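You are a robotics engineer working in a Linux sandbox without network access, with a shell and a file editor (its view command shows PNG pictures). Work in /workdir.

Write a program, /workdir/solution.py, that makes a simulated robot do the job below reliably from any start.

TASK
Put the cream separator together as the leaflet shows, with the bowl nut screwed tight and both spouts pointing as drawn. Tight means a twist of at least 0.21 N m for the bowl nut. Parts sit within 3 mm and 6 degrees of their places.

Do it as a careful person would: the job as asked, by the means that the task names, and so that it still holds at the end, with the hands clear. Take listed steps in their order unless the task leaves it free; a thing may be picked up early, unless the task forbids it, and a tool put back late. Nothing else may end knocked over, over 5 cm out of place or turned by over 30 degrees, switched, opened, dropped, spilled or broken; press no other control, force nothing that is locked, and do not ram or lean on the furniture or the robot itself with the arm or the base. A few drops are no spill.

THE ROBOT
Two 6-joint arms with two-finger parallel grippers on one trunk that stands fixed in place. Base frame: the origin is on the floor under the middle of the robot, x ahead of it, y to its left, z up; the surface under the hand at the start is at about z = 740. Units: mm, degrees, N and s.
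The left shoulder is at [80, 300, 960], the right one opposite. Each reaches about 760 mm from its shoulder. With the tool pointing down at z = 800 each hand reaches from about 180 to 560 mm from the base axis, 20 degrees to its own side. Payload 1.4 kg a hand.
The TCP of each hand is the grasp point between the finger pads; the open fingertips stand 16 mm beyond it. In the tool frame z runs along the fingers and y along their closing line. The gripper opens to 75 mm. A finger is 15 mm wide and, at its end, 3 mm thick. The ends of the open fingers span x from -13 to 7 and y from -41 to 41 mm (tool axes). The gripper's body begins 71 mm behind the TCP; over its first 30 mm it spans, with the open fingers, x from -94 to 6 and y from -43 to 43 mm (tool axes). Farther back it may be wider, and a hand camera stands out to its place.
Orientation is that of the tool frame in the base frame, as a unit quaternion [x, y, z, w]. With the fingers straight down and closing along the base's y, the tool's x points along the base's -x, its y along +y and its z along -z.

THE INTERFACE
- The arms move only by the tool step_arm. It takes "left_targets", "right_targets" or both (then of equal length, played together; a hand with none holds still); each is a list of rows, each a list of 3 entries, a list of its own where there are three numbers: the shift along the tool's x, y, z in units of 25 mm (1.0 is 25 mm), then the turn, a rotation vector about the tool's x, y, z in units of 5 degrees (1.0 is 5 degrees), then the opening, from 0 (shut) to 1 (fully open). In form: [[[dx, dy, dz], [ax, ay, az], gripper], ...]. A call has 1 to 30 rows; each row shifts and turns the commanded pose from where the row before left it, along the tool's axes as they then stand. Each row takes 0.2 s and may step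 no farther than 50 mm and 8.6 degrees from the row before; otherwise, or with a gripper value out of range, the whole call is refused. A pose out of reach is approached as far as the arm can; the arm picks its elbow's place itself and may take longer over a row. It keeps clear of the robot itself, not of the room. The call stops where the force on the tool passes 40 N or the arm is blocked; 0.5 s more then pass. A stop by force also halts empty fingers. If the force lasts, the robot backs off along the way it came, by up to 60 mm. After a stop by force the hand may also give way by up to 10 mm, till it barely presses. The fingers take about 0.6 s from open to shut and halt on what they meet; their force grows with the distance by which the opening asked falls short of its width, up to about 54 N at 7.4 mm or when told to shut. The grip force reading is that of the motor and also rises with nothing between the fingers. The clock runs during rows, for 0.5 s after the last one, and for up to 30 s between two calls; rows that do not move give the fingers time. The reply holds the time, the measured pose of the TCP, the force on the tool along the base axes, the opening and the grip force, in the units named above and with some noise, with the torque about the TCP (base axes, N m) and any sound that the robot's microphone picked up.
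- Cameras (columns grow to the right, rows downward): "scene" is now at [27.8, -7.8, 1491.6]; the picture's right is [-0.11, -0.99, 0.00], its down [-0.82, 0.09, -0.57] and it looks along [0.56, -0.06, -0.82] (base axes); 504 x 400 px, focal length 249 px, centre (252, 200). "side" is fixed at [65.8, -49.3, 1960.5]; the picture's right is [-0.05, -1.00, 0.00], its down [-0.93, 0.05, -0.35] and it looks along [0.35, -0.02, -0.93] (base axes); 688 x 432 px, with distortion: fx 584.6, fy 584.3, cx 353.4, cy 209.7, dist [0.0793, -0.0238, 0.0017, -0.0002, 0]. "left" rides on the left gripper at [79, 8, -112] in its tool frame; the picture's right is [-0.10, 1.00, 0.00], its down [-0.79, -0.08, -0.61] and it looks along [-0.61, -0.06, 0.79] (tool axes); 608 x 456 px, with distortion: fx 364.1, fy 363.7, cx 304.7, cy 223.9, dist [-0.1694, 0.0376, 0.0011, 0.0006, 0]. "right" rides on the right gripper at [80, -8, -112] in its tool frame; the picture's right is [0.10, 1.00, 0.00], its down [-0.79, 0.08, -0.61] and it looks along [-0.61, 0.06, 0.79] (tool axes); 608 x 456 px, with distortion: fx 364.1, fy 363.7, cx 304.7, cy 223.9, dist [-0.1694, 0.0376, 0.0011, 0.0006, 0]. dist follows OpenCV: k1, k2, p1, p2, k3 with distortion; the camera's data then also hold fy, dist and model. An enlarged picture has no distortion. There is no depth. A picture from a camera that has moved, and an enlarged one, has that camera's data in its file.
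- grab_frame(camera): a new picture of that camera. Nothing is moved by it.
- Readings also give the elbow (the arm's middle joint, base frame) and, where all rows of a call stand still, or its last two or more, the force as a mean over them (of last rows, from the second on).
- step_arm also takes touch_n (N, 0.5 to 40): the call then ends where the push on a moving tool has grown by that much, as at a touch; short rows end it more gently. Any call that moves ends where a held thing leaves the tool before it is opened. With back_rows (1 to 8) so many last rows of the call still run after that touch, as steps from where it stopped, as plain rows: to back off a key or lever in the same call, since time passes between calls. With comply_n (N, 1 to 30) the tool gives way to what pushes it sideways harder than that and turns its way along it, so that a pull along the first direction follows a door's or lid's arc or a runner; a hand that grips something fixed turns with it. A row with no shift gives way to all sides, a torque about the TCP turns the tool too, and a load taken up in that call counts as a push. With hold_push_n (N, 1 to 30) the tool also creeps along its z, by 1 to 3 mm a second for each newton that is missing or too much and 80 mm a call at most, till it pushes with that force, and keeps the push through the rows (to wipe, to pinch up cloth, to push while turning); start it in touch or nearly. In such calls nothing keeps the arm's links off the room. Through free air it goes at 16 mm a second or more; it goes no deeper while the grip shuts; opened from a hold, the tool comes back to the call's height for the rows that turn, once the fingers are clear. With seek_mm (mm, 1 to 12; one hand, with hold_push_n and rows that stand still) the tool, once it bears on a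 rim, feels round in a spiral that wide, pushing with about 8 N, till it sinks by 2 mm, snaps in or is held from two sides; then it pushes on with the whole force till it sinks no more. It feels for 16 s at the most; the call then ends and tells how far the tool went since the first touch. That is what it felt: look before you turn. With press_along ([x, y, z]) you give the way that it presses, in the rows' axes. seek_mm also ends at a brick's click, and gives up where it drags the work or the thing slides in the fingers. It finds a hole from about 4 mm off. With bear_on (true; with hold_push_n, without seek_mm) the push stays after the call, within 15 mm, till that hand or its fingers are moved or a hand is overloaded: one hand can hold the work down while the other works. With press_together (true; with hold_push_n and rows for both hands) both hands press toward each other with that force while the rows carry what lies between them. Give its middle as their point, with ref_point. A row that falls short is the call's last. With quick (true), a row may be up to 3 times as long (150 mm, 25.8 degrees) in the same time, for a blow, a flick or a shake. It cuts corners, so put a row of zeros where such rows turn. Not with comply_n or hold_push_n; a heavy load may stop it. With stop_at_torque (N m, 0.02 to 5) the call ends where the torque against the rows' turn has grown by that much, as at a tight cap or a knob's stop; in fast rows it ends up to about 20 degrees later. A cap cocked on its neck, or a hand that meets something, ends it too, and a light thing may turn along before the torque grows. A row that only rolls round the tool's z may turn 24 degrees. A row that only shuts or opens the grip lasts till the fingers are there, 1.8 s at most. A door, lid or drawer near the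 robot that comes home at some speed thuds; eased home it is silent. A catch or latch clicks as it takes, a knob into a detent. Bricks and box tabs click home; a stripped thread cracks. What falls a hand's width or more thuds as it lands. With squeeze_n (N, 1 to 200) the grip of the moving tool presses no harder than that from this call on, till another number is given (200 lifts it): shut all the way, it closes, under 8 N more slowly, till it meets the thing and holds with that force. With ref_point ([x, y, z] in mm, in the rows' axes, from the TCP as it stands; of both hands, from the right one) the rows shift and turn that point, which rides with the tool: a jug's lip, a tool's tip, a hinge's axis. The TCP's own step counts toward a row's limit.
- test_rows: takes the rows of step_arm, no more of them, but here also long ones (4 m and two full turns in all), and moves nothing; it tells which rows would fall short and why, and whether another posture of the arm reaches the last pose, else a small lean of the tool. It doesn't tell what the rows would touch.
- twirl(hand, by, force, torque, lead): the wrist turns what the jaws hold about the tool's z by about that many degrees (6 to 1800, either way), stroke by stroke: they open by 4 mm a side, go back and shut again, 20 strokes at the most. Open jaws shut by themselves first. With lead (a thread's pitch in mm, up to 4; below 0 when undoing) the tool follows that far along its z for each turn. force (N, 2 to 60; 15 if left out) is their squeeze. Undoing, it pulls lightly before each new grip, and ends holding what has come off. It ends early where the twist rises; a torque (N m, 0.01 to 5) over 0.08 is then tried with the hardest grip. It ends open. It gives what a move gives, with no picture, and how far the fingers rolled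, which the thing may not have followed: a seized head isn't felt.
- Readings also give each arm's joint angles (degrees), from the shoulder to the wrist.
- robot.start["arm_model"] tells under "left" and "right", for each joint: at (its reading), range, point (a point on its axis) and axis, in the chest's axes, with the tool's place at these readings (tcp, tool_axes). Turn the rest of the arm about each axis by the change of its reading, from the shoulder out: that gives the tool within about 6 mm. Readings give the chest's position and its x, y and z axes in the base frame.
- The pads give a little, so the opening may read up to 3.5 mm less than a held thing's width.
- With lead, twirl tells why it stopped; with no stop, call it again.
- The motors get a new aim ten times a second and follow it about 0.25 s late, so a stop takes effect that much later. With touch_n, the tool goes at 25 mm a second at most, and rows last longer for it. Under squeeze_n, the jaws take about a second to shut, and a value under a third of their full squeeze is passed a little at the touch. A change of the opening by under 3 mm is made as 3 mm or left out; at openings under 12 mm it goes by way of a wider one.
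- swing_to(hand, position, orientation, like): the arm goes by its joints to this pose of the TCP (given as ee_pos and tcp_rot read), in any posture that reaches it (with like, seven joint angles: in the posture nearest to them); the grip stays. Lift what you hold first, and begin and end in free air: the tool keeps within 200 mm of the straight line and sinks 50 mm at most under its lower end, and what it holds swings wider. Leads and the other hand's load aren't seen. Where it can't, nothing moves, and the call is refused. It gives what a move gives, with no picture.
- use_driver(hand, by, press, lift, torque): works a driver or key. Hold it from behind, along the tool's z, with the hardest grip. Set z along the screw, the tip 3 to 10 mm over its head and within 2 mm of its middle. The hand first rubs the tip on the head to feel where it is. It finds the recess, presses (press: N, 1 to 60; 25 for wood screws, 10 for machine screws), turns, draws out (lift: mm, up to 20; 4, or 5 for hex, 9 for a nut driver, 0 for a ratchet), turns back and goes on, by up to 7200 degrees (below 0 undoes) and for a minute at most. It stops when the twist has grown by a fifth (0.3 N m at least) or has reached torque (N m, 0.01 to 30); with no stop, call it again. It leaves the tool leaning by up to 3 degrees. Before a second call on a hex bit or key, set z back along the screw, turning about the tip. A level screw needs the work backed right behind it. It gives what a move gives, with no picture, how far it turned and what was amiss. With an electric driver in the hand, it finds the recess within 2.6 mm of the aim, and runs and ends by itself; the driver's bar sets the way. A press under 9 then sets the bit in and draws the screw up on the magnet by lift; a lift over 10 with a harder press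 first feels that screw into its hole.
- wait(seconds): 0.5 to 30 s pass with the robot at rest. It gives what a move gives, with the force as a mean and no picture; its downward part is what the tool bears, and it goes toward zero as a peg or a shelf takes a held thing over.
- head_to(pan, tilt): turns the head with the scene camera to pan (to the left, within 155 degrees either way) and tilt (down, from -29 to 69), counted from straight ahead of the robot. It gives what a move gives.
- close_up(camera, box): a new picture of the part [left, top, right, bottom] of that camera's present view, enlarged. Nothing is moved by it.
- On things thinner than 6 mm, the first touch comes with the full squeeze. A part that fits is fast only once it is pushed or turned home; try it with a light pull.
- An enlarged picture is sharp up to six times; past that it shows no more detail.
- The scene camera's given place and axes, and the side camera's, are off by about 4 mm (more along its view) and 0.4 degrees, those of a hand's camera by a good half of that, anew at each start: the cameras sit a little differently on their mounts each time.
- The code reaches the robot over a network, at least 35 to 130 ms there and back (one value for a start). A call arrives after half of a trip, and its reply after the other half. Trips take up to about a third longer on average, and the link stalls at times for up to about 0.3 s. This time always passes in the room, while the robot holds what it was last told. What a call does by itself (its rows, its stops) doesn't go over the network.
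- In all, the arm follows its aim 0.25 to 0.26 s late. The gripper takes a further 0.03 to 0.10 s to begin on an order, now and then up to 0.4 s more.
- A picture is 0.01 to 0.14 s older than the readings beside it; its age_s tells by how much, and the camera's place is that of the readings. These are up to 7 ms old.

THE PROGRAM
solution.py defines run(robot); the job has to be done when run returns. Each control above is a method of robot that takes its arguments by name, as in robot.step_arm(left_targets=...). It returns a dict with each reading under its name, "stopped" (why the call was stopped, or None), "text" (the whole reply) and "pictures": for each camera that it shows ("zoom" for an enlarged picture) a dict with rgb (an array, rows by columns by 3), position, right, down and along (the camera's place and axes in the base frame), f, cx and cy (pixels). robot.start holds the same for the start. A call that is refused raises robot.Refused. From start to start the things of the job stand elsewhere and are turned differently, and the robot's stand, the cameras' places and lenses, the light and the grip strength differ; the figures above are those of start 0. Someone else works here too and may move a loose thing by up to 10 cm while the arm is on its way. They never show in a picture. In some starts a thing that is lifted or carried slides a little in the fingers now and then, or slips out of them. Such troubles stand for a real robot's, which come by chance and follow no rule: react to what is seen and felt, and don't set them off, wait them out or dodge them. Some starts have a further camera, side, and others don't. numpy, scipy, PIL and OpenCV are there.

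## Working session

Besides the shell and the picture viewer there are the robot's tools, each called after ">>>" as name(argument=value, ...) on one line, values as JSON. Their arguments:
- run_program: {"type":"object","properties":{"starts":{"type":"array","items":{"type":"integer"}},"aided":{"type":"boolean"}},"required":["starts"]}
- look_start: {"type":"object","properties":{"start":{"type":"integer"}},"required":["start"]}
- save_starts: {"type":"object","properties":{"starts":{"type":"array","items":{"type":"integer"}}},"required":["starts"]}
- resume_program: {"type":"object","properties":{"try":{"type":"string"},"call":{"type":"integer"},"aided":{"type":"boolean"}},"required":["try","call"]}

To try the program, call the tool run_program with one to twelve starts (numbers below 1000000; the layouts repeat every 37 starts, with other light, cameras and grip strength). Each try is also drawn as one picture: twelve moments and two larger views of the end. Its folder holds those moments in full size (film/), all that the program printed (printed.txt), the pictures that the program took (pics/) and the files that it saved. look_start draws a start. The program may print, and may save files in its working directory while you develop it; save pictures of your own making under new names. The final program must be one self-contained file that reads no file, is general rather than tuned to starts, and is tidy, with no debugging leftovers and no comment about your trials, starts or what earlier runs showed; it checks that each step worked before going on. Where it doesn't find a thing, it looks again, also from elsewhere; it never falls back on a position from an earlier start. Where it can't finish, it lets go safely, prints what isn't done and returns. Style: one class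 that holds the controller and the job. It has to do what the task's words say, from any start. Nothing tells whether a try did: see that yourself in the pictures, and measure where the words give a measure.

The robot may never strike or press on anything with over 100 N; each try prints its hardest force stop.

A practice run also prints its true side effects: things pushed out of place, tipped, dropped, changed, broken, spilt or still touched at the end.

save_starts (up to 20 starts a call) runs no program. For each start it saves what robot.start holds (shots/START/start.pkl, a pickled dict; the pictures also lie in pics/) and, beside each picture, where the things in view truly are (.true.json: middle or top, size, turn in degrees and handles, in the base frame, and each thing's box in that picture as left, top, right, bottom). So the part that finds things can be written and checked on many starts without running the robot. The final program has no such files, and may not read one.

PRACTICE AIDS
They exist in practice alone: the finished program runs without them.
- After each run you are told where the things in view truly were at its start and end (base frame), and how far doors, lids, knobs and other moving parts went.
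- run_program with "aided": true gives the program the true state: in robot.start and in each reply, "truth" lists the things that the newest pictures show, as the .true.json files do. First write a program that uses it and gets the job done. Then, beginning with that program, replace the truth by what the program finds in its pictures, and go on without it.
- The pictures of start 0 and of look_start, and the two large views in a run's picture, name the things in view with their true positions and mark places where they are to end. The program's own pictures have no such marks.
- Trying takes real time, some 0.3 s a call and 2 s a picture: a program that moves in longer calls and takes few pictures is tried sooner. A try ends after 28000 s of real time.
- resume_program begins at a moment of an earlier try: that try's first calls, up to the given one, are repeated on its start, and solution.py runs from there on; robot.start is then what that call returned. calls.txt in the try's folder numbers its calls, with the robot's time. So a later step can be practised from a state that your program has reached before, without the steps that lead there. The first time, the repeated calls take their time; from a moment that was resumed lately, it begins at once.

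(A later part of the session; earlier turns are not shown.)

```bash
cd /workdir; ls; ls src dev; wc -l src/*; cat src/a_geo.py src/b_shapes.py
```

```text
dev
mont.py
pics
runs
shots
solution.py
src
src_021
src_024
src_026
src_028
start0
t.py
v
dev:
b.sh
ba.py
build.sh
c1.pkl
c19.pkl
c8.pkl
cal0.py
col.pkl
col.py
core0.py
corner.py
cupfit.py
cups.py
dbg.py
dry.py
e1.py
e2.py
e3.py
e4.py
e5.py
e6.py
e7.py
e8.py
ed.py
feas.py
fitk.py
keep.pkl
kin.py
lay.pkl
lay.py
lie.py
ls.py
mk.sh
mot.py
off.py
pm.py
prof.py
r1.py
r2.py
r3.py
r4.py
r5.py
r6.py
sfm.py
sfm_005_start0.pkl
sfm_005_start2.pkl
sfm_005_start3.pkl
slides.py
sol.py
sol_028.py
stats_.py
sv.py
t.py
tankfit.py
tr0.pkl
tr1.pkl
trav.py
trav2.py
truth.pkl
tv0.pkl
tv2.pkl
tv3.pkl
util.py
x.npy

src:
a_geo.py
b_shapes.py
c_pics.py
d_parts.py
e_see.py
f_find.py
g_move.py
h_plan.py
j_job.py
  237 src/a_geo.py
  209 src/b_shapes.py
  125 src/c_pics.py
   63 src/d_parts.py
  260 src/e_see.py
  124 src/f_find.py
  167 src/g_move.py
  134 src/h_plan.py
  545 src/j_job.py
 1864 total
"""Put the cream separator together.

Both arms are calibrated from pictures of the parts. Each part is then measured,
gripped, measured again in the hand, lowered to its seat and checked there.
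Units are mm, degrees, N and s; poses are 4 x 4 matrices in the base frame.
"""
from contextlib import suppress
from functools import cache
from itertools import product
from types import SimpleNamespace as Record

import cv2
import numpy as np
from numpy.linalg import inv, norm
from scipy.spatial import ConvexHull
from scipy.spatial.transform import Rotation

# ------------------------------------------------------------------ geometry

UP = np.array([0.0, 0.0, 1.0])


def rot(vector):
    return cv2.Rodrigues(np.radians(np.asarray(vector, float)))[0]


def rotvec(matrix):
    return Rotation.from_matrix(matrix[:3, :3]).as_rotvec(degrees=True)


def pose(position=(0, 0, 0), turn=(0, 0, 0)):
    matrix = np.eye(4)
    matrix[:3, :3] = turn if np.ndim(turn) == 2 else rot(turn)
    matrix[:3, 3] = position
    return matrix


def nudge(change):
    """The pose of a six-vector: a turn, then a shift."""
    return pose(change[3:], change[:3])


def apply(matrix, points):
    return np.asarray(points) @ matrix[:3, :3].T + matrix[:3, 3]


def raised(matrix, height):
    return pose(height * UP) @ matrix


def swung(matrix, centre, angle):
    """A pose turned about the vertical through a centre."""
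    return pose(centre, angle * UP) @ pose(-np.asarray(centre)) @ matrix


def blend(start, end, share):
    turn = rot(share * rotvec(end @ inv(start))) @ start[:3, :3]
    return pose(start[:3, 3] + share * (end - start)[:3, 3], turn)


def straight(start, end, step):
    """Poses at most a step apart from one pose to another."""
    count = int(max(norm((end - start)[:3, 3]) / step, norm(rotvec(end @ inv(start))) / 5)) + 1
    return [blend(start, end, share) for share in np.linspace(0, 1, count + 1)]


def unit(vectors):
    return vectors / np.maximum(norm(vectors, axis=-1, keepdims=True), 1e-9)


def bearing(vector):
    return np.degrees(np.arctan2(vector[1], vector[0]))


def lean(matrix):
    return np.degrees(np.arccos(np.clip(matrix[2, 2], -1, 1)))


def unturned(matrix):
    """The pose with the same origin and z axis, but no turn about that axis."""
    return pose(matrix[:3, 3], unit(np.array([1e-8 - matrix[1, 2], matrix[0, 2], 0])) * lean(matrix))


def yaw(matrix):
    return bearing(unturned(matrix)[:3, :3].T @ matrix[:3, 0])


def wrap(angle):
    return (angle + 180) % 360 - 180


def local_twists(matrix):
    """World twists (columns) of small turns and shifts along a pose's own axes."""
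    axes = matrix[:3, :3].T
    spin = np.radians(axes)
    return np.block([[spin, np.cross(matrix[:3, 3], spin)], [np.zeros((3, 3)), axes]]).T


# ------------------------------------------------------------------ the arms

HANDS = ("left", "right")
OTHER = {"left": "right", "right": "left"}
SHOULDER = {"left": np.array([60.0, 300, 960]), "right": np.array([60.0, -300, 960])}
JOINT_SIGN = {"left": np.array([-1, 1, 1, 1, 1, 1]), "right": np.array([1, 1, 1, 1, -1, -1])}
JOINT_ZERO = np.array([0, 0, 90, 90, 90, 0])
JOINT_LOW = np.array([-140, -80, -84, -170, -80, -112])
JOINT_HIGH = np.array([140, 112, 80, -5, 80, 112])
STICTION = np.array([0.08, 0.55, 0.25, 0.15, 0.2, 0.15])
FLEX = np.array([0, 0.042, 0.035, 0.2, 0.45, 0.3])
STIFFNESS = np.radians([80, 80, 80, 10, 10, 10])
BACKLASH = np.array([-0.13, -0.03, 0, -0.015, -0.03, -0.03])
LINKS = [(0, 0, 0), (20, 0, 0), (0, 0, 264), (245, 0, 60), (0, 0, -74), (0, 0, 0)]
AXES = np.eye(3)[[2, 1, 1, 1, 0, 2]]
MASSES = np.array([0, 1.4, 1.0, 0.45, 0.4, 0.8])
MASS_CENTRES = np.array([(0, 0, 0), (0, 0, 130), (120, 0, 55), (0, 0, -50), (0, 0, -10), (-10, 0, -80)])
FLANGE_TO_TOOL = pose((-44, 0, -166.3), (0, 180, 0))
MOUNT = {"left": pose((79.15, 7.35, -111.49), (-28.43, -31.35, 91.72)),
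         "right": pose((79.5, -7.71, -112.14), (-30.57, -27.7, 81.08))}
# A parked hand is out of the head's view of the table, and its camera sees the base past the narrowed fingers.
PARK = {"left": np.array([31.0, 4, -10, -16, -42, -75]), "right": np.array([-31.0, 4, -10, -16, 42, 75])}
SPAN, NARROW = 75.0, 14.0
RISES = list(product((0, *range(880, 1200, 50)), (9, 0.5)))
SIDESTEPS = [(0, 0, 0)] + [tuple(length * rot((angle + length) * UP)[0]) for length in (45, 75) for angle in range(0, 360, 60)]


def chain(hand, angles):
    """The frames of the six joints and of the tool."""
    frames = [pose(SHOULDER[hand])]
    for link, axis, angle in zip(LINKS, AXES, angles):
        frames.append(frames[-1] @ pose(link, axis * angle))
    return np.array(frames[1:] + [frames[-1] @ FLANGE_TO_TOOL])


def forward(hand, angles):
    return chain(hand, angles)[-1]


def inverse(hand, tool):
    """The elbow-up joint angles for a tool pose, or None beyond reach."""
    flange = tool @ inv(FLANGE_TO_TOOL)
    wrist = flange[:3, 3] - SHOULDER[hand]
    swing = bearing(wrist)
    turn = rot(-swing * UP) @ flange[:3, :3]
    pitch = np.arctan2(turn[0, 2], turn[2, 2])
    out, rise = norm(wrist[:2]) - 20 + 74 * np.sin(pitch), wrist[2] + 74 * np.cos(pitch)
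    upper, fore, reach = 264, np.hypot(245, 60), np.hypot(out, rise)
    if not 30 < reach < upper + fore - 0.2:
        return None
    lift = np.arctan2(out, rise) - np.arccos((upper**2 + reach**2 - fore**2) / (2 * upper * reach))
    elbow = np.arcsin((upper**2 + fore**2 - reach**2) / (2 * upper * fore)) + np.arctan2(60, 245)
    side, roll = -np.arcsin(np.clip(turn[1, 2], -1, 1)), np.arctan2(turn[1, 0], turn[1, 1])
    return np.r_[swing, np.degrees([lift, elbow, pitch - lift - elbow, side, roll])]


def joint_twists(frames):
    """World twists (columns) of one degree at each joint."""
    spin = np.radians(np.einsum("jab,jb->ja", frames[:6, :3, :3], AXES))
    return np.c_[spin, np.cross(frames[:6, :3, 3], spin)].T


def jacobian(frames, point):
    """Turn (degrees) and shift of a point on the tool for one degree at each joint."""
    twists = joint_twists(frames)
    return np.r_[np.degrees(twists[:3]), twists[3:] + np.cross(twists[:3].T, point).T]


def gravity(frames):
    """The torque of the arm's weight about each joint (N m)."""
    centres = np.einsum("jab,jb->ja", frames[:6, :3, :3], MASS_CENTRES) + frames[:6, :3, 3]
    twists = np.degrees(joint_twists(frames))
    rise = twists[5, :, None] + np.outer(twists[0], centres[:, 1]) - np.outer(twists[1], centres[:, 0])
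    return -9.81e-3 * np.triu(rise) @ MASSES


def read_joints(reply, hand):
    """Joint angles, refined by the finer reading of the tool's pose."""
    angles = (np.delete(reply[hand + "_joint angles"], 2) - JOINT_ZERO) * JOINT_SIGN[hand]
    tool = pose(reply[hand + "_ee_pos"], Rotation.from_quat(reply[hand + "_tcp_rot"]).as_matrix())
    frames = chain(hand, angles)
    error = np.r_[rotvec(tool @ inv(frames[-1])), (tool - frames[-1])[:3, 3]]
    slope = jacobian(frames, tool[:3, 3])
    weighted = slope.T / np.repeat([0.06, 0.08], 3) ** 2
    return angles + np.linalg.solve(weighted @ slope + np.eye(6) / 0.035**2, weighted @ error)


def room(angles):
    """How far the joints are from the ends of their working range."""
    return min((angles - JOINT_LOW).min(), (JOINT_HIGH - angles).min())


def spare_reach(angles):
    """How much farther the wrist could go from the shoulder."""
    return 516 * (1 - np.cos(np.radians(angles[2] + 76.2) / 2))


def lifted(hand, angles, height, stiffness):
    """A like posture with the tool at least so high, drawn in or, the less the stiffer, tipped up as needed."""
    tool, outward = forward(hand, angles), rot(angles[0] * UP)
    for pull, tip in sorted(product(range(0, 250, 30), range(0, 50, 8)), key=lambda pair: pair[0] + stiffness * pair[1]):
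        position = tool[:3, 3] + max(0, height - tool[2, 3]) * UP - pull * outward[:, 0]
        higher = inverse(hand, pose(position, rot(-tip * outward[:, 1]) @ tool[:3, :3]))
        if higher is not None and room(higher) > min(room(angles), 0) - 0.1:
            return higher
    return angles


def shifted(hand, angles, shift):
    """A like posture with the tool shifted, if there is one."""
    other = inverse(hand, pose(shift) @ forward(hand, angles))
    return angles if other is None or room(other) < min(room(angles), 0) else other


def paced(hand, corners):
    """Postures one row apart along a polygon in joint space, starting and ending gently."""
    dense = np.vstack([np.linspace(a, b, 5, endpoint=False) for a, b in zip(corners, corners[1:])] + corners[-1:])
    tools = [forward(hand, angles) for angles in dense]
    time = np.cumsum([0] + [max(norm((b - a)[:3, 3]) / 34, norm(rotvec(inv(a) @ b)) / 7.5) for a, b in zip(tools, tools[1:])])
    count = int(time[-1]) + 3
    way = np.cumsum([0] + [min(3, i + 1, count - i) for i in range(count)] + [0])
    return np.array([np.interp(way / way[-1] * time[-1], time, joint) for joint in dense.T]).T


def hand_balls(hand, opening):
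    """Balls (x, y, z, radius) that fill the fingers, the gripper's body and its camera."""
    balls = [(81, MOUNT[hand][1, 3], -115, 18), (50, 0, -122, 13), (22, 0, -122, 13), (-44, 0, -125, 45), (-44, 0, -166, 45)]
    balls += product((-76, -44, -12), (-27, 0, 27), [-86], [22])
    for z in (14.5, 11, 7, 2, -4, -11, -19, -28, -39, -52, -64):
        half = np.interp(z, (-53, -13, 15), (12, 3.8, 1.5))
        back = np.interp(z, (-53, -18, 15), (-94, -38, -4.5))
        for x in np.linspace(back + half, 6.5 - half, int((6.5 - back) / (2.2 * half))):
            balls += [(x, side * (opening / 2 + half), z, half) for side in (1, -1)]
    return np.array(balls)


def slanted(position, heading, tilt):
    """The tool pointing down, with its tip swung out by a tilt toward a heading."""
    return pose(position, rot(heading * UP) @ rot((0, 180 - tilt, 0)))


# ------------------------------------------------------------------ shapes

TABLE = 740.0
PERCH = {"disc": 23, "neck": 23, "ring": 9, "plug": 16}
PEGS = np.array([(x, y, 0) for x in (-41, 41) for y in (123, 41, -41, -123)])
PARTS = ("bottom", "ring", "cone") + ("disc",) * 7 + ("neck", "hood", "nut", "milk", "cream", "chamber", "float", "tank", "plug")
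SEARCH_ORDER = ("tank", "milk", "cream", "chamber", "float", "plug", "disc", "neck", "bottom", "hood", "cone", "ring", "nut")
FINGERS = {"finger+": 0.5, "finger-": -0.5}
# The tilt at which a part rests on its side, where that is not a right angle.
LYING = {"bottom": 113, "cone": 113, "neck": 122}
POINTED = {"base": 16, "rest": 90, "milk": 180, "cream": 180}


def box(x, y, z):
    return np.array(list(product(x, y, z)), float)


def polyline(*points):
    return list(zip(points, points[1:]))


def rectangle(x, y, z):
    return polyline((x[0], y[0], z), (x[1], y[0], z), (x[1], y[1], z), (x[0], y[1], z), (x[0], y[0], z))


def shape(colour, profile=(), smooth=(), lines=(), blocks=(), patches=()):
    """A turned profile (radius, height), with straight edges and convex blocks added.

    The profile runs anticlockwise; its corners listed in smooth show no edge.
    Patches are points on the blocks that show the colour too.
    """
    profile = np.array(profile, float).reshape(-1, 2)
    corners = np.vstack([np.c_[side * profile[:, 0], 0 * profile[:, 0], profile[:, 1]] for side in (1, -1)] + list(blocks))
    middle = (corners.min(0) + corners.max(0)) / 2
    return Record(colour=colour, profile=profile, smooth=smooth, lines=np.array(lines, float).reshape(-1, 2, 3),
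                  blocks=blocks, hulls=[np.unique(ConvexHull(block).equations.round(5), axis=0) for block in blocks],
                  patches=np.reshape(patches, (-1, 3)), middle=middle, bound=norm(corners - middle, axis=1).max(),
                  radius=profile[:, 0].max(initial=0), height=corners[:, 2].max())


def cup(colour, height, inside, **extras):
    """One of the parts that stack on the base's rim."""
    wall = [(47.8, 0), (49.6, 0), (52, 3.1), (52, 6.5), (56, 6.5), (56, height), (54.2, height), (52.4, height - 2.1)]
    return shape(colour, wall + inside + [(47.8, 0)], smooth=(0, 6), **extras)


def spout(colour, height, inside, root, tip):
    """A cup with a channel along x, given by the height of its underside at its root and tip."""
    def along(y, z):
        return np.r_[box([55], y, root + np.array(z)), box([122.3], y, tip + np.array(z))]

    lines = [along([side * y], [z]) for side in (1, -1) for y, z in ((9, 0), (9, 16), (6.8, 16))]
    lines += [box([122.3], [9 * side], (tip, tip + 16)) for side in (1, -1)]
    blocks = [along((-8.9, 8.9), (0.1, 2)), along((6.9, 8.9), (0.1, 15.9)), along((-6.9, -8.9), (0.1, 15.9))]
    patches = [np.linspace(*along([side * y], [z]), 8)[1:] for side in (1, -1) for y, z in ((9.2, 8), (6.6, 9), (2, 2.3))]
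    return cup(colour, height, inside, lines=lines, blocks=blocks, patches=patches)


def finger(side):
    """A finger, with its pad in the plane y = 0."""
    mirror = np.array([1, side, 1])
    tip, waist = box((-4.5, 6.5), (0, 3.3), [15.8]), box((-33, 6.5), (1, 8.2), [-13])
    knee, root = box((-62, 6.5), (2, 18.2), [-37]), box((-94, 6.5), (3, 25), (-53, -70))
    lines = [((6.5, 3.8, 12), (6.5, 7.6, -10)), ((6.5, 10.3, -18), (6.5, 21.95, -46)),
             ((-6.5, 0, 13), (-14, 0, 5)), ((-24, 0.55, -5), (-44, 2.05, -24))]
    return shape("black", lines=np.array(lines) * mirror,
                 blocks=[np.r_[a, b] * mirror for a, b in polyline(tip, waist, knee, root)])


SHAPES = {
    "base": shape("red", [(0, 0), (70, 7.6), (57, 100), (56.9, 111.5), (54, 111.6), (52.5, 109.5), (52.5, 99.5), (12, 99.6),
                          (12.2, 105.6), (6.4, 105.6), (6.5, 112.8), (3.3, 118.4), (0, 120)], smooth=(2,),
                  lines=rectangle((-79.7, 79.7), (-79.7, 79.7), 5.6), blocks=[box((-79, 79), (-79, 79), (0, 5))]),
    "bottom": shape("steel", [(0, 0), (34.9, 0.1), (35.1, 10.3), (33.5, 10.2), (31.9, 8.7), (31.8, 4.5), (10.9, 4.4), (10.9, 16.4),
                              (7, 16.5), (7, 77), (5.4, 79.5), (0, 79.5)], smooth=(3,)),
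    "ring": shape("black", [(27.2, 0), (30.3, 0), (30.9, 0.6), (31, 3.2), (30.3, 4), (27.2, 4), (26.5, 3.3), (26.5, 0.6), (27.2, 0)],
                  smooth=(0, 1, 4, 5, 8)),
    "cone": shape("white", [(22, 0), (24.25, 0.3), (15.1, 8), (10.6, 8), (10.6, 32.5), (8.3, 38.5), (7.3, 38.4), (7.4, 6), (22, 0)],
                  smooth=(0, 2, 5, 7, 8)),
    "disc": shape("steel", [(24, 0), (26, 0.6), (15.4, 9.8), (10.9, 9.8), (10.9, 8), (15, 8), (24, 0)], smooth=(0, 4, 5, 6)),
    "neck": shape("brass", [(24, 0), (26, 0.6), (15.4, 9.8), (13.5, 9.8), (13.6, 20.6), (10.9, 20.6), (10.8, 8), (15, 8), (24, 0)],
                  smooth=(0, 7, 8)),
    "hood": shape("steel", [(29, 0), (31.3, 0.2), (31.4, 34.3), (17.5, 46.7), (17.6, 58), (7.3, 58.4), (7.3, 55), (15, 55), (15, 45),
                            (29, 33), (29, 0)], smooth=(0, 6, 7, 8, 9, 10)),
    "nut": shape("brass", [(7.2, 0), (15.7, 0.3), (15.9, 10.5), (14.9, 11.6), (7.2, 11.6), (7.2, 0)], smooth=(0, 5)),
    "milk": spout("blue", 58.5, [(52.6, 41), (24.5, 54.6), (25, 51.7), (48, 40.3)], 38, 31.2),
    "cream": spout("yellow", 33.5, [(52.6, 14.5), (21.7, 19.5), (21.8, 17), (48, 13)], 12, 3.1),
    "chamber": cup("white", 42.6, [(52.6, 9.3), (34, 9.3), (34, 18.5), (31, 18.5), (31, 9.3), (4.3, 9.3), (4.5, 6.5), (48, 6.5)]),
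    "float": shape("orange", [(0, 0), (26.4, 0), (29, 2.6), (29, 9.6), (26, 12.6), (7, 12.6), (7, 24.6), (5.5, 26.1), (0, 26.1)]),
    "tank": shape("steel", [(47.8, 0), (49.6, 0), (52, 3.1), (52, 6.5), (56.2, 6.5), (65.1, 12.3), (73.8, 21.3), (80.9, 33), (85.3, 48),
                            (86.7, 63), (86.5, 81.5), (87.6, 82.3), (87.6, 83.9), (85.1, 84), (84.5, 63), (79, 34), (66, 14.5), (56, 9),
                            (9.6, 9), (9.5, 26.8), (7.6, 26.5), (5.7, 25), (5.7, 6), (48, 6), (47.8, 0)],
                  smooth=(0, 4, 5, 6, 7, 8, 9, 14, 15, 16, 17, 21)),
    "plug": shape("green", [(0, 0), (3.5, 0), (5.5, 4), (5.5, 17), (10, 17), (10, 18.8), (4.4, 22.9), (4.5, 67.4), (9, 71.5),
                            (9, 89.5), (0, 90)]),
    "rack": shape(None, [(12, 12), (12, 34), (6.5, 34), (6.5, 12)],
                  blocks=[box((-80, 80), (-162, 162), (0, 12))] + [peg + box((-6, 6), (-6, 6), (12, 37)) for peg in PEGS]),
    "rest": shape(None, lines=rectangle((-37, 37), (9, 16), 9) + rectangle((-37, 37), (-16, -9), 9),
                  blocks=[box((-37, 37), (-16, 16), (0, 8.8))]),
    "finger+": finger(1),
    "finger-": finger(-1),
    "stand": shape(None, blocks=[box((-100, 169), (-429, 429), (700, 854))]),
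    "shoulder": shape(None, [(0, -200), (88, -200), (88, 75), (0, 75)]),
    "palm": shape(None, blocks=[box((-94, 6.5), (-43, 43), (-64, -200))]),
}


def depth(form, turn, point=(0, 0, 0)):
    """How far a shape that is turned so reaches below a point of it."""
    return turn[2, :3] @ point - (form.profile @ (-norm(turn[:2, 2]), turn[2, 2])).min()


def attitudes(kind):
    """Turns that cover all the ways in which a kind of part can lie, most finely those on its side."""
    tips = [(tip, 23) for tip in range(0, 91 if kind in ("ring", "nut") else 181, 15)] + [(LYING.get(kind, 90), 59)]
    if kind in POINTED:
        tips = [(tip, 15) for tip in (0, 20, 45, 90, 160, 180)]
    return [rot(tip * rot(direction * UP)[:, 1]) @ rot(spin * UP) for tip, count in tips
            for direction in np.linspace(0, 360, int(count * np.sin(np.radians(tip))) + 1, endpoint=False)
            for spin in range(0, 360, 20 if kind in POINTED else 360)]


def tipped(form, ground, heading, tip):
    """The pose of a shape over a spot on the ground that it touches, tipped toward a heading."""
    turn = rot(tip * rot(heading * UP)[:, 1])
    return pose(ground - np.r_[form.middle[2] * turn[:2, 2], -depth(form, turn)], turn)


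def safe_tip(form):
    """How far a shape may be tipped and yet surely fall back on its foot."""
    return np.degrees(np.arctan2(form.profile[1, 0], surface(form, 100)[:, 2].mean())) - 18


def outline(form, eye, step):
    """Points, tangents and surface normals along a shape's edges and its silhouette from an eye."""
    rows = [np.zeros((0, 9))]
    sides = np.diff(form.profile, axis=0)
    normals = unit(sides[:, ::-1] * (1, -1))
    facing = np.arctan2(eye[1], eye[0])

    def turned(angle, *sections):
        return [np.c_[r * np.cos(angle), r * np.sin(angle), z + 0 * angle] for r, z in sections]

    for i, corner in enumerate(form.profile):
        if corner[0] > 1 and i not in form.smooth:
            angle = facing + np.linspace(0, 2 * np.pi, int(np.clip(2 * np.pi * corner[0] / step, 10, 120)), endpoint=False)
            point, normal = turned(angle, corner, unit(normals[max(i - 1, 0):i + 1].sum(0)))
            rows.append(np.c_[point, -np.sin(angle), np.cos(angle), 0 * angle, normal])
    for corner, side, normal in zip(form.profile, sides, normals):
        if normal[0] > 0.01 and norm(side) > 2.5:
            cosine = (corner[0] - normal[1] * (eye[2] - corner[1]) / normal[0]) / max(norm(eye[:2]), 1e-6)
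            if abs(cosine) < 1:
                count = int(max(1, 1.5 * norm(side) / step))
                section = corner + np.outer(np.tile(np.arange(count) + 0.5, 2) / count, side)
                angle = facing + np.arccos(cosine) * np.repeat((1, -1), count)
                rows.append(np.hstack(turned(angle, section.T, unit(side), normal)))
    for start, end in form.lines:
        count = int(max(1, norm(end - start) / step))
        point = start + np.outer((np.arange(count) + 0.5) / count, end - start)
        rows.append(np.c_[point, np.tile(unit(end - start), (count, 1)), 15 * unit(eye - point)])
    return np.split(np.vstack(rows), 3, axis=1)


def surface(form, count):
    """Points spread evenly over the turned surface, just outside it."""
    sides = np.diff(form.profile, axis=0)
    area = np.r_[0, np.cumsum(norm(sides, axis=1) * (form.profile[1:, 0] + form.profile[:-1, 0]))]
    along = np.interp((np.arange(count) + 0.5) / count * area[-1], area, np.arange(len(area)))
    index = along.astype(int)
    r, z = (form.profile[index] + sides[index] * (along % 1)[:, None] + 0.2 * unit(sides[index, ::-1] * (1, -1))).T
    angle = 2.39996 * np.arange(count)
    return np.r_[np.c_[r * np.cos(angle), r * np.sin(angle), z], form.patches]


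def hides(form, eye, points):
    """Which points a shape hides from an eye, all in the shape's frame."""
    hidden = np.zeros(len(points), bool)
    rays = unit(eye - points)
    near = np.flatnonzero(norm(np.cross(form.middle - points, rays), axis=1) < form.bound + 1)
    if len(near) and len(form.profile):
        (px, py, pz), (dx, dy, dz) = points[near].T[..., None], rays[near].T[..., None]
        (r0, z0), (dr, rise) = form.profile[:-1].T, np.diff(form.profile, axis=0).T
        rise = np.where(abs(rise) < 0.01, 0.01, rise)
        radius, growth = r0 + dr / rise * (pz - z0), dr / rise * dz
        a, b, c = dx**2 + dy**2 - growth**2, px * dx + py * dy - radius * growth, px**2 + py**2 - radius**2
        square = b * b - a * c
        for sign in (1, -1):
            way = (sign * np.sqrt(abs(square)) - b) / (a + 1e-12)
            hidden[near] |= ((square > 0) & (way > 0.05) & (abs((pz + way * dz - z0) / rise - 0.5) <= 0.5)
                             & (way < norm(eye - points[near], axis=1)[:, None])).any(1)
    for hull in form.hulls if len(near) else ():
        here, there = points[near] @ hull[:, :3].T + hull[:, 3], hull[:, :3] @ eye + hull[:, 3]
        way = here / (here - there + 1e-12)
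        hidden[near] |= np.where(here > there, way, 0).max(1, initial=0) < np.where(here < there, way, 1).min(1, initial=1)
    return hidden


def distance(form, points):
    """The distance of points from a shape's surface; at its blocks a lower bound."""
    gaps = [(points @ hull[:, :3].T + hull[:, 3]).max(1) for hull in form.hulls]
    if len(form.profile):
        (r0, z0), (dr, dz) = form.profile[:-1].T, np.diff(form.profile, axis=0).T
        r, z = np.hypot(points[:, :1], points[:, 1:2]) - r0, points[:, 2:] - z0
        share = np.clip((r * dr + z * dz) / (dr**2 + dz**2), 0, 1)
        inside = (((z >= 0) != (z >= dz)) & ((z * dr - r * dz) * dz > 0)).sum(1) % 2
        gaps.append(np.hypot(r - share * dr, z - share * dz).min(1) * (1 - 2 * inside))
    return np.min(gaps, axis=0)
```

```bash
cd /workdir; cat src/c_pics.py src/d_parts.py
```

```text
# ------------------------------------------------------------------ pictures

# Brightness, redness and yellowness against the table's wood: the middle and the spread.
COLOURS = {
    "red": ((-0.85, 0.68, 0.17), (0.9, 0.37, 0.35)),
    "orange": ((-0.2, 0.36, 0.4), (0.7, 0.24, 0.45)),
    "yellow": ((-0.3, 0.0, 0.42), (0.8, 0.14, 0.33)),
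    "brass": ((-0.45, 0.12, 0.7), (1.0, 0.27, 0.55)),
    "green": ((-0.55, -0.48, -0.17), (0.8, 0.33, 0.33)),
    "blue": ((-0.7, -0.42, -0.78), (1.1, 0.33, 0.45)),
    "white": ((0.15, -0.11, -0.29), (0.75, 0.13, 0.22)),
    "steel": ((0.0, -0.13, -0.32), (1.0, 0.16, 0.29)),
    "black": ((-1.5, 0.0, -0.05), (0.95, 0.3, 0.5)),
}
EDGE_BIAS = 0.2


def unknown(spread):
    """Quantities to be estimated, with their prior spread about zero."""
    return Record(value=np.zeros(len(spread)), spread=np.maximum(spread, 1e-3))


def locate(thing, place, spread=(0,) * 6, pivot=None):
    """Take a thing to have a pose, within a spread of turns about a pivot and of shifts."""
    thing.pivot = pose(place[:3, 3] if pivot is None else pivot)
    thing.change, thing.offset = unknown(spread), inv(thing.pivot) @ place
    return thing


def body(kind, place, spread=(0,) * 6, hand=None):
    """A thing of a kind; in a hand, its pose counts from the tool."""
    return locate(Record(kind=kind, form=SHAPES[kind], way=HANDLING.get(kind), hand=hand), place, spread)


def placed(thing):
    return thing.pivot @ nudge(thing.change.value) @ thing.offset


def spot(thing):
    return placed(thing)[:3, 3]


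def without(things, *others):
    return [thing for thing in things if not any(thing is other for other in others)]


def grid(*ranges):
    return np.stack(np.meshgrid(*ranges, indexing="ij"), -1).reshape(-1, len(ranges)).astype(float)


def steps(reach, step):
    return np.arange(-int(reach / step), int(reach / step) + 1) * step


def project(lens, points):
    depth = np.maximum(points[..., 2], 1)
    x, y = points[..., 0] / depth, points[..., 1] / depth
    if lens.get("dist") is not None:
        k1, k2, p1, p2, k3 = map(float, lens["dist"])
        square = np.minimum(x * x + y * y, 2)
        gain = 1 + square * (k1 + square * (k2 + square * k3)) + 2 * p1 * y + 2 * p2 * x
        x, y = x * gain + p2 * square, y * gain + p1 * square
    return np.stack([x * lens["f"] + lens["cx"] - 0.5, y * lens.get("fy", lens["f"]) + lens["cy"] - 0.5], -1)


def in_picture(lens, points, border=4):
    pixels = project(lens, points)
    size = np.array(lens["rgb"].shape[1::-1])
    return (points[..., 2] > 30) & (pixels > border).all(-1) & (pixels < size - 1 - border).all(-1)


def across(lens, to_camera, points, tangents):
    """The pixels of edge points and the edges' normals in the picture."""
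    pixels = project(lens, apply(to_camera, points))
    along = unit(project(lens, apply(to_camera, points + 0.01 * tangents)) - pixels)
    return pixels, along[:, ::-1] * (1, -1)


def sample(image, pixels):
    pixels = pixels.astype(np.float32, copy=False)
    return np.concatenate([cv2.remap(image, pixels[i:i + 30000], None, cv2.INTER_LINEAR) for i in range(0, len(pixels), 30000)])


def tones(rgb, floor=60):
    """Logarithmic brightness, redness and yellowness; the floor damps the grain of dark pixels."""
    logs = cv2.GaussianBlur(rgb + np.float32(floor), (0, 0), 0.7)
    return cv2.transform(np.log(logs, out=logs), np.array([[1 / 3, 1 / 3, 1 / 3], [1, -1, 0], [0.5, 0.5, -1]]))


def edge_field(rgb, blur):
    """Edge strength and direction, as a vector at twice the edge's angle."""
    field, power = np.zeros((*rgb.shape[:2], 2), np.float32), 0.12**2
    for channel in cv2.split(tones(rgb)):
        gx, gy = (cv2.Sobel(channel, -1, *order, scale=0.25) for order in ((1, 0), (0, 1)))
        field[..., 0] += gx * gx - gy * gy
        field[..., 1] += 2 * gx * gy
        power += gx * gx + gy * gy
    field *= float(np.hypot(1, 0.7 * blur)) / power[..., None]
    return cv2.GaussianBlur(field, (0, 0), blur)


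def colour_field(rgb, colour, wood, near):
    """How well each pixel fits a colour. Near by, exposure and shading vary more."""
    middle, spread = np.array(COLOURS[colour])
    spread *= (2, 1.25, 1.25) if near else 1
    excess = cv2.transform(tones(rgb, 12), np.c_[np.diag(1 / spread), -(middle + wood) / spread])
    return 1 / (1 + np.einsum("ijk,ijk->ij", excess, excess) ** 3)


def find_edges(image, pixels, normals, reach):
    """The offsets and strengths of the four strongest edges along each normal."""
    line = np.arange(-reach - 2, reach + 3)
    spots = pixels[:, None] + line[:, None] * normals[:, None]
    limit = np.array(image.shape[1::-1]) - 1
    strip = np.array([sample(image, np.clip(spots + k * normals[:, None, ::-1] * (1, -1), 0, limit)) for k in range(-2, 3)])
    mean = strip.mean(0)
    slope = norm(mean[:, 2:] - mean[:, :-2], axis=2)
    crossing = norm(strip[3] - strip[1], axis=2)[:, 2:-2]
    before, here, after = slope[:, :-2], slope[:, 1:-1], slope[:, 2:]
    peak = (here > before) & (here >= after) & (here > 0.035) & (crossing < 0.6 * here + 0.02)
    offset = line[2:-2] + peak * 0.5 * (before - after) / np.minimum(before - 2 * here + after, -1e-9)
    best = np.argsort(-here * peak, axis=1)[:, :4]
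    return np.take_along_axis(offset, best, 1), np.take_along_axis(here * peak, best, 1)


# ------------------------------------------------------------------ handling


def handling(kind, height, point, width, opening, force, seat, caught, stops,
             wall=0.0, drop=0.0, tilts=(15, 70), twist=0, play=0.0, weight=0.0, heading=None):
    """How a part is taken and fitted.

    It is gripped at a height over its foot, with a point of the tool, across its axis or on
    a wall at that radius. Its foot pauses at the stops, stays on the stack once it is caught,
    and is let go a drop above its seat; these heights count from the table. Fitting may take
    a twist and leaves some play. A heading counts from the base's.
    """
    return Record(**locals())


HANDLING = {way.kind: way for way in (
    handling("bottom", 34, (1, 0, 8), 14, 42, 200, 106, 115, [126], twist=65),
    handling("ring", 2, (2, 0, 12), 4, 15, 10, 110.5, 126, [192, 131], wall=29.6, drop=11, tilts=(10, 45)),
    handling("cone", 20, (0, 0, 8), 21, 45, 25, 122.8, 140, [188]),
    handling("disc", 1, (2, 0, 10), 52, 66, 18, 124, 157, [188, 160], drop=3, tilts=(5, 45)),
    handling("neck", 17.5, (2, 0, 10), 27, 45, 18, 144.6, 157, [188, 160], tilts=(5, 55)),
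    handling("hood", 53.5, (2, 0, 9), 35, 55, 30, 114.8, 128, [190, 138]),
    handling("nut", 7.5, (3, 0, 11), 32, 48, 14, 185, 186.2, [194, 192], tilts=(5, 45), twist=70),
    handling("milk", 53.5, (0, 0, 10), 4, 17, 200, 105, 110, [192, 119], wall=54.3, play=0.7, weight=0.6, heading=90),
    handling("cream", 27, (0, 0, 8), 4, 18, 200, 157, 162, [192, 171], wall=54.3, play=0.9, weight=0.4, heading=-90),
    handling("chamber", 33, (-1, 0, 7), 4, 20, 200, 184, 189, [198], wall=54.3, play=1.3, weight=0.4),
    handling("float", 20.5, (2, 0, 10), 14, 34, 20, 193.8, 200, [232, 210], tilts=(5, 55), play=1.5),
    handling("tank", 71, (-3, 0, 3), 4, 22, 200, 220, 225, [260, 234], wall=86.5, play=1.5, weight=2.0),
    handling("plug", 81, (1, 0, 8), 18, 38, 25, 229.6, 244.5, [260, 255], drop=10.5, play=1.5),
)}
# Where a part that lies upside down is gripped across its whole width.
RIMS = {"cone": 1, "neck": 1, "hood": 12, "float": 5}
PITCH = 2.0
NUT_TRAVEL = 11.3
TIGHT = 0.38
# Shifting a part in a figure of eight, unlike in a circle, leaves the one below it unturned.
WIGGLE = [rot(angle * UP)[:, 0] for angle in (60, 0, -60, 120, 180, 240)]


def sunk(way, tool):
    """How far the fingertips, the fingers' roots or the camera would reach into the table."""
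    corners = np.r_[box((-4.5, 6.5), (-way.width / 2, way.width / 2), [15]), box([-97], (-43, 43), [-50]), [(99, 0, -99)]]
    return max(0, TABLE - apply(tool, corners)[:, 2].min())


def grasp(way, place, heading, tilt, side=0):
    """The tool's pose for gripping a part; heading and tilt count as if the part stood upright."""
    return unturned(place) @ slanted(way.height * UP, heading, tilt) @ pose((0, side * way.wall, 0) - np.array(way.point))


def approach(way, tool, steep=False):
    """The tool's poses for a look at a part, just above it, and in its grasp as far as the table allows."""
    tool = raised(tool, sunk(way, tool))
    above = raised(tool, min(SHAPES[way.kind].height - way.height + 17, 36))
    return raised(above, 25) if steep else above @ pose((0, 0, -45)), above, tool


def delivery(way, tool, foot, fitting):
    """The tool's poses for bringing a part to a foot, working it there and drawing back."""
    twisted = [swung(tool, foot, -way.twist)] if fitting and way.twist else []
    return [raised(tool, TABLE + way.stops[0] + 10 - foot[2] if fitting else 40), *twisted, *approach(way, tool)]
```

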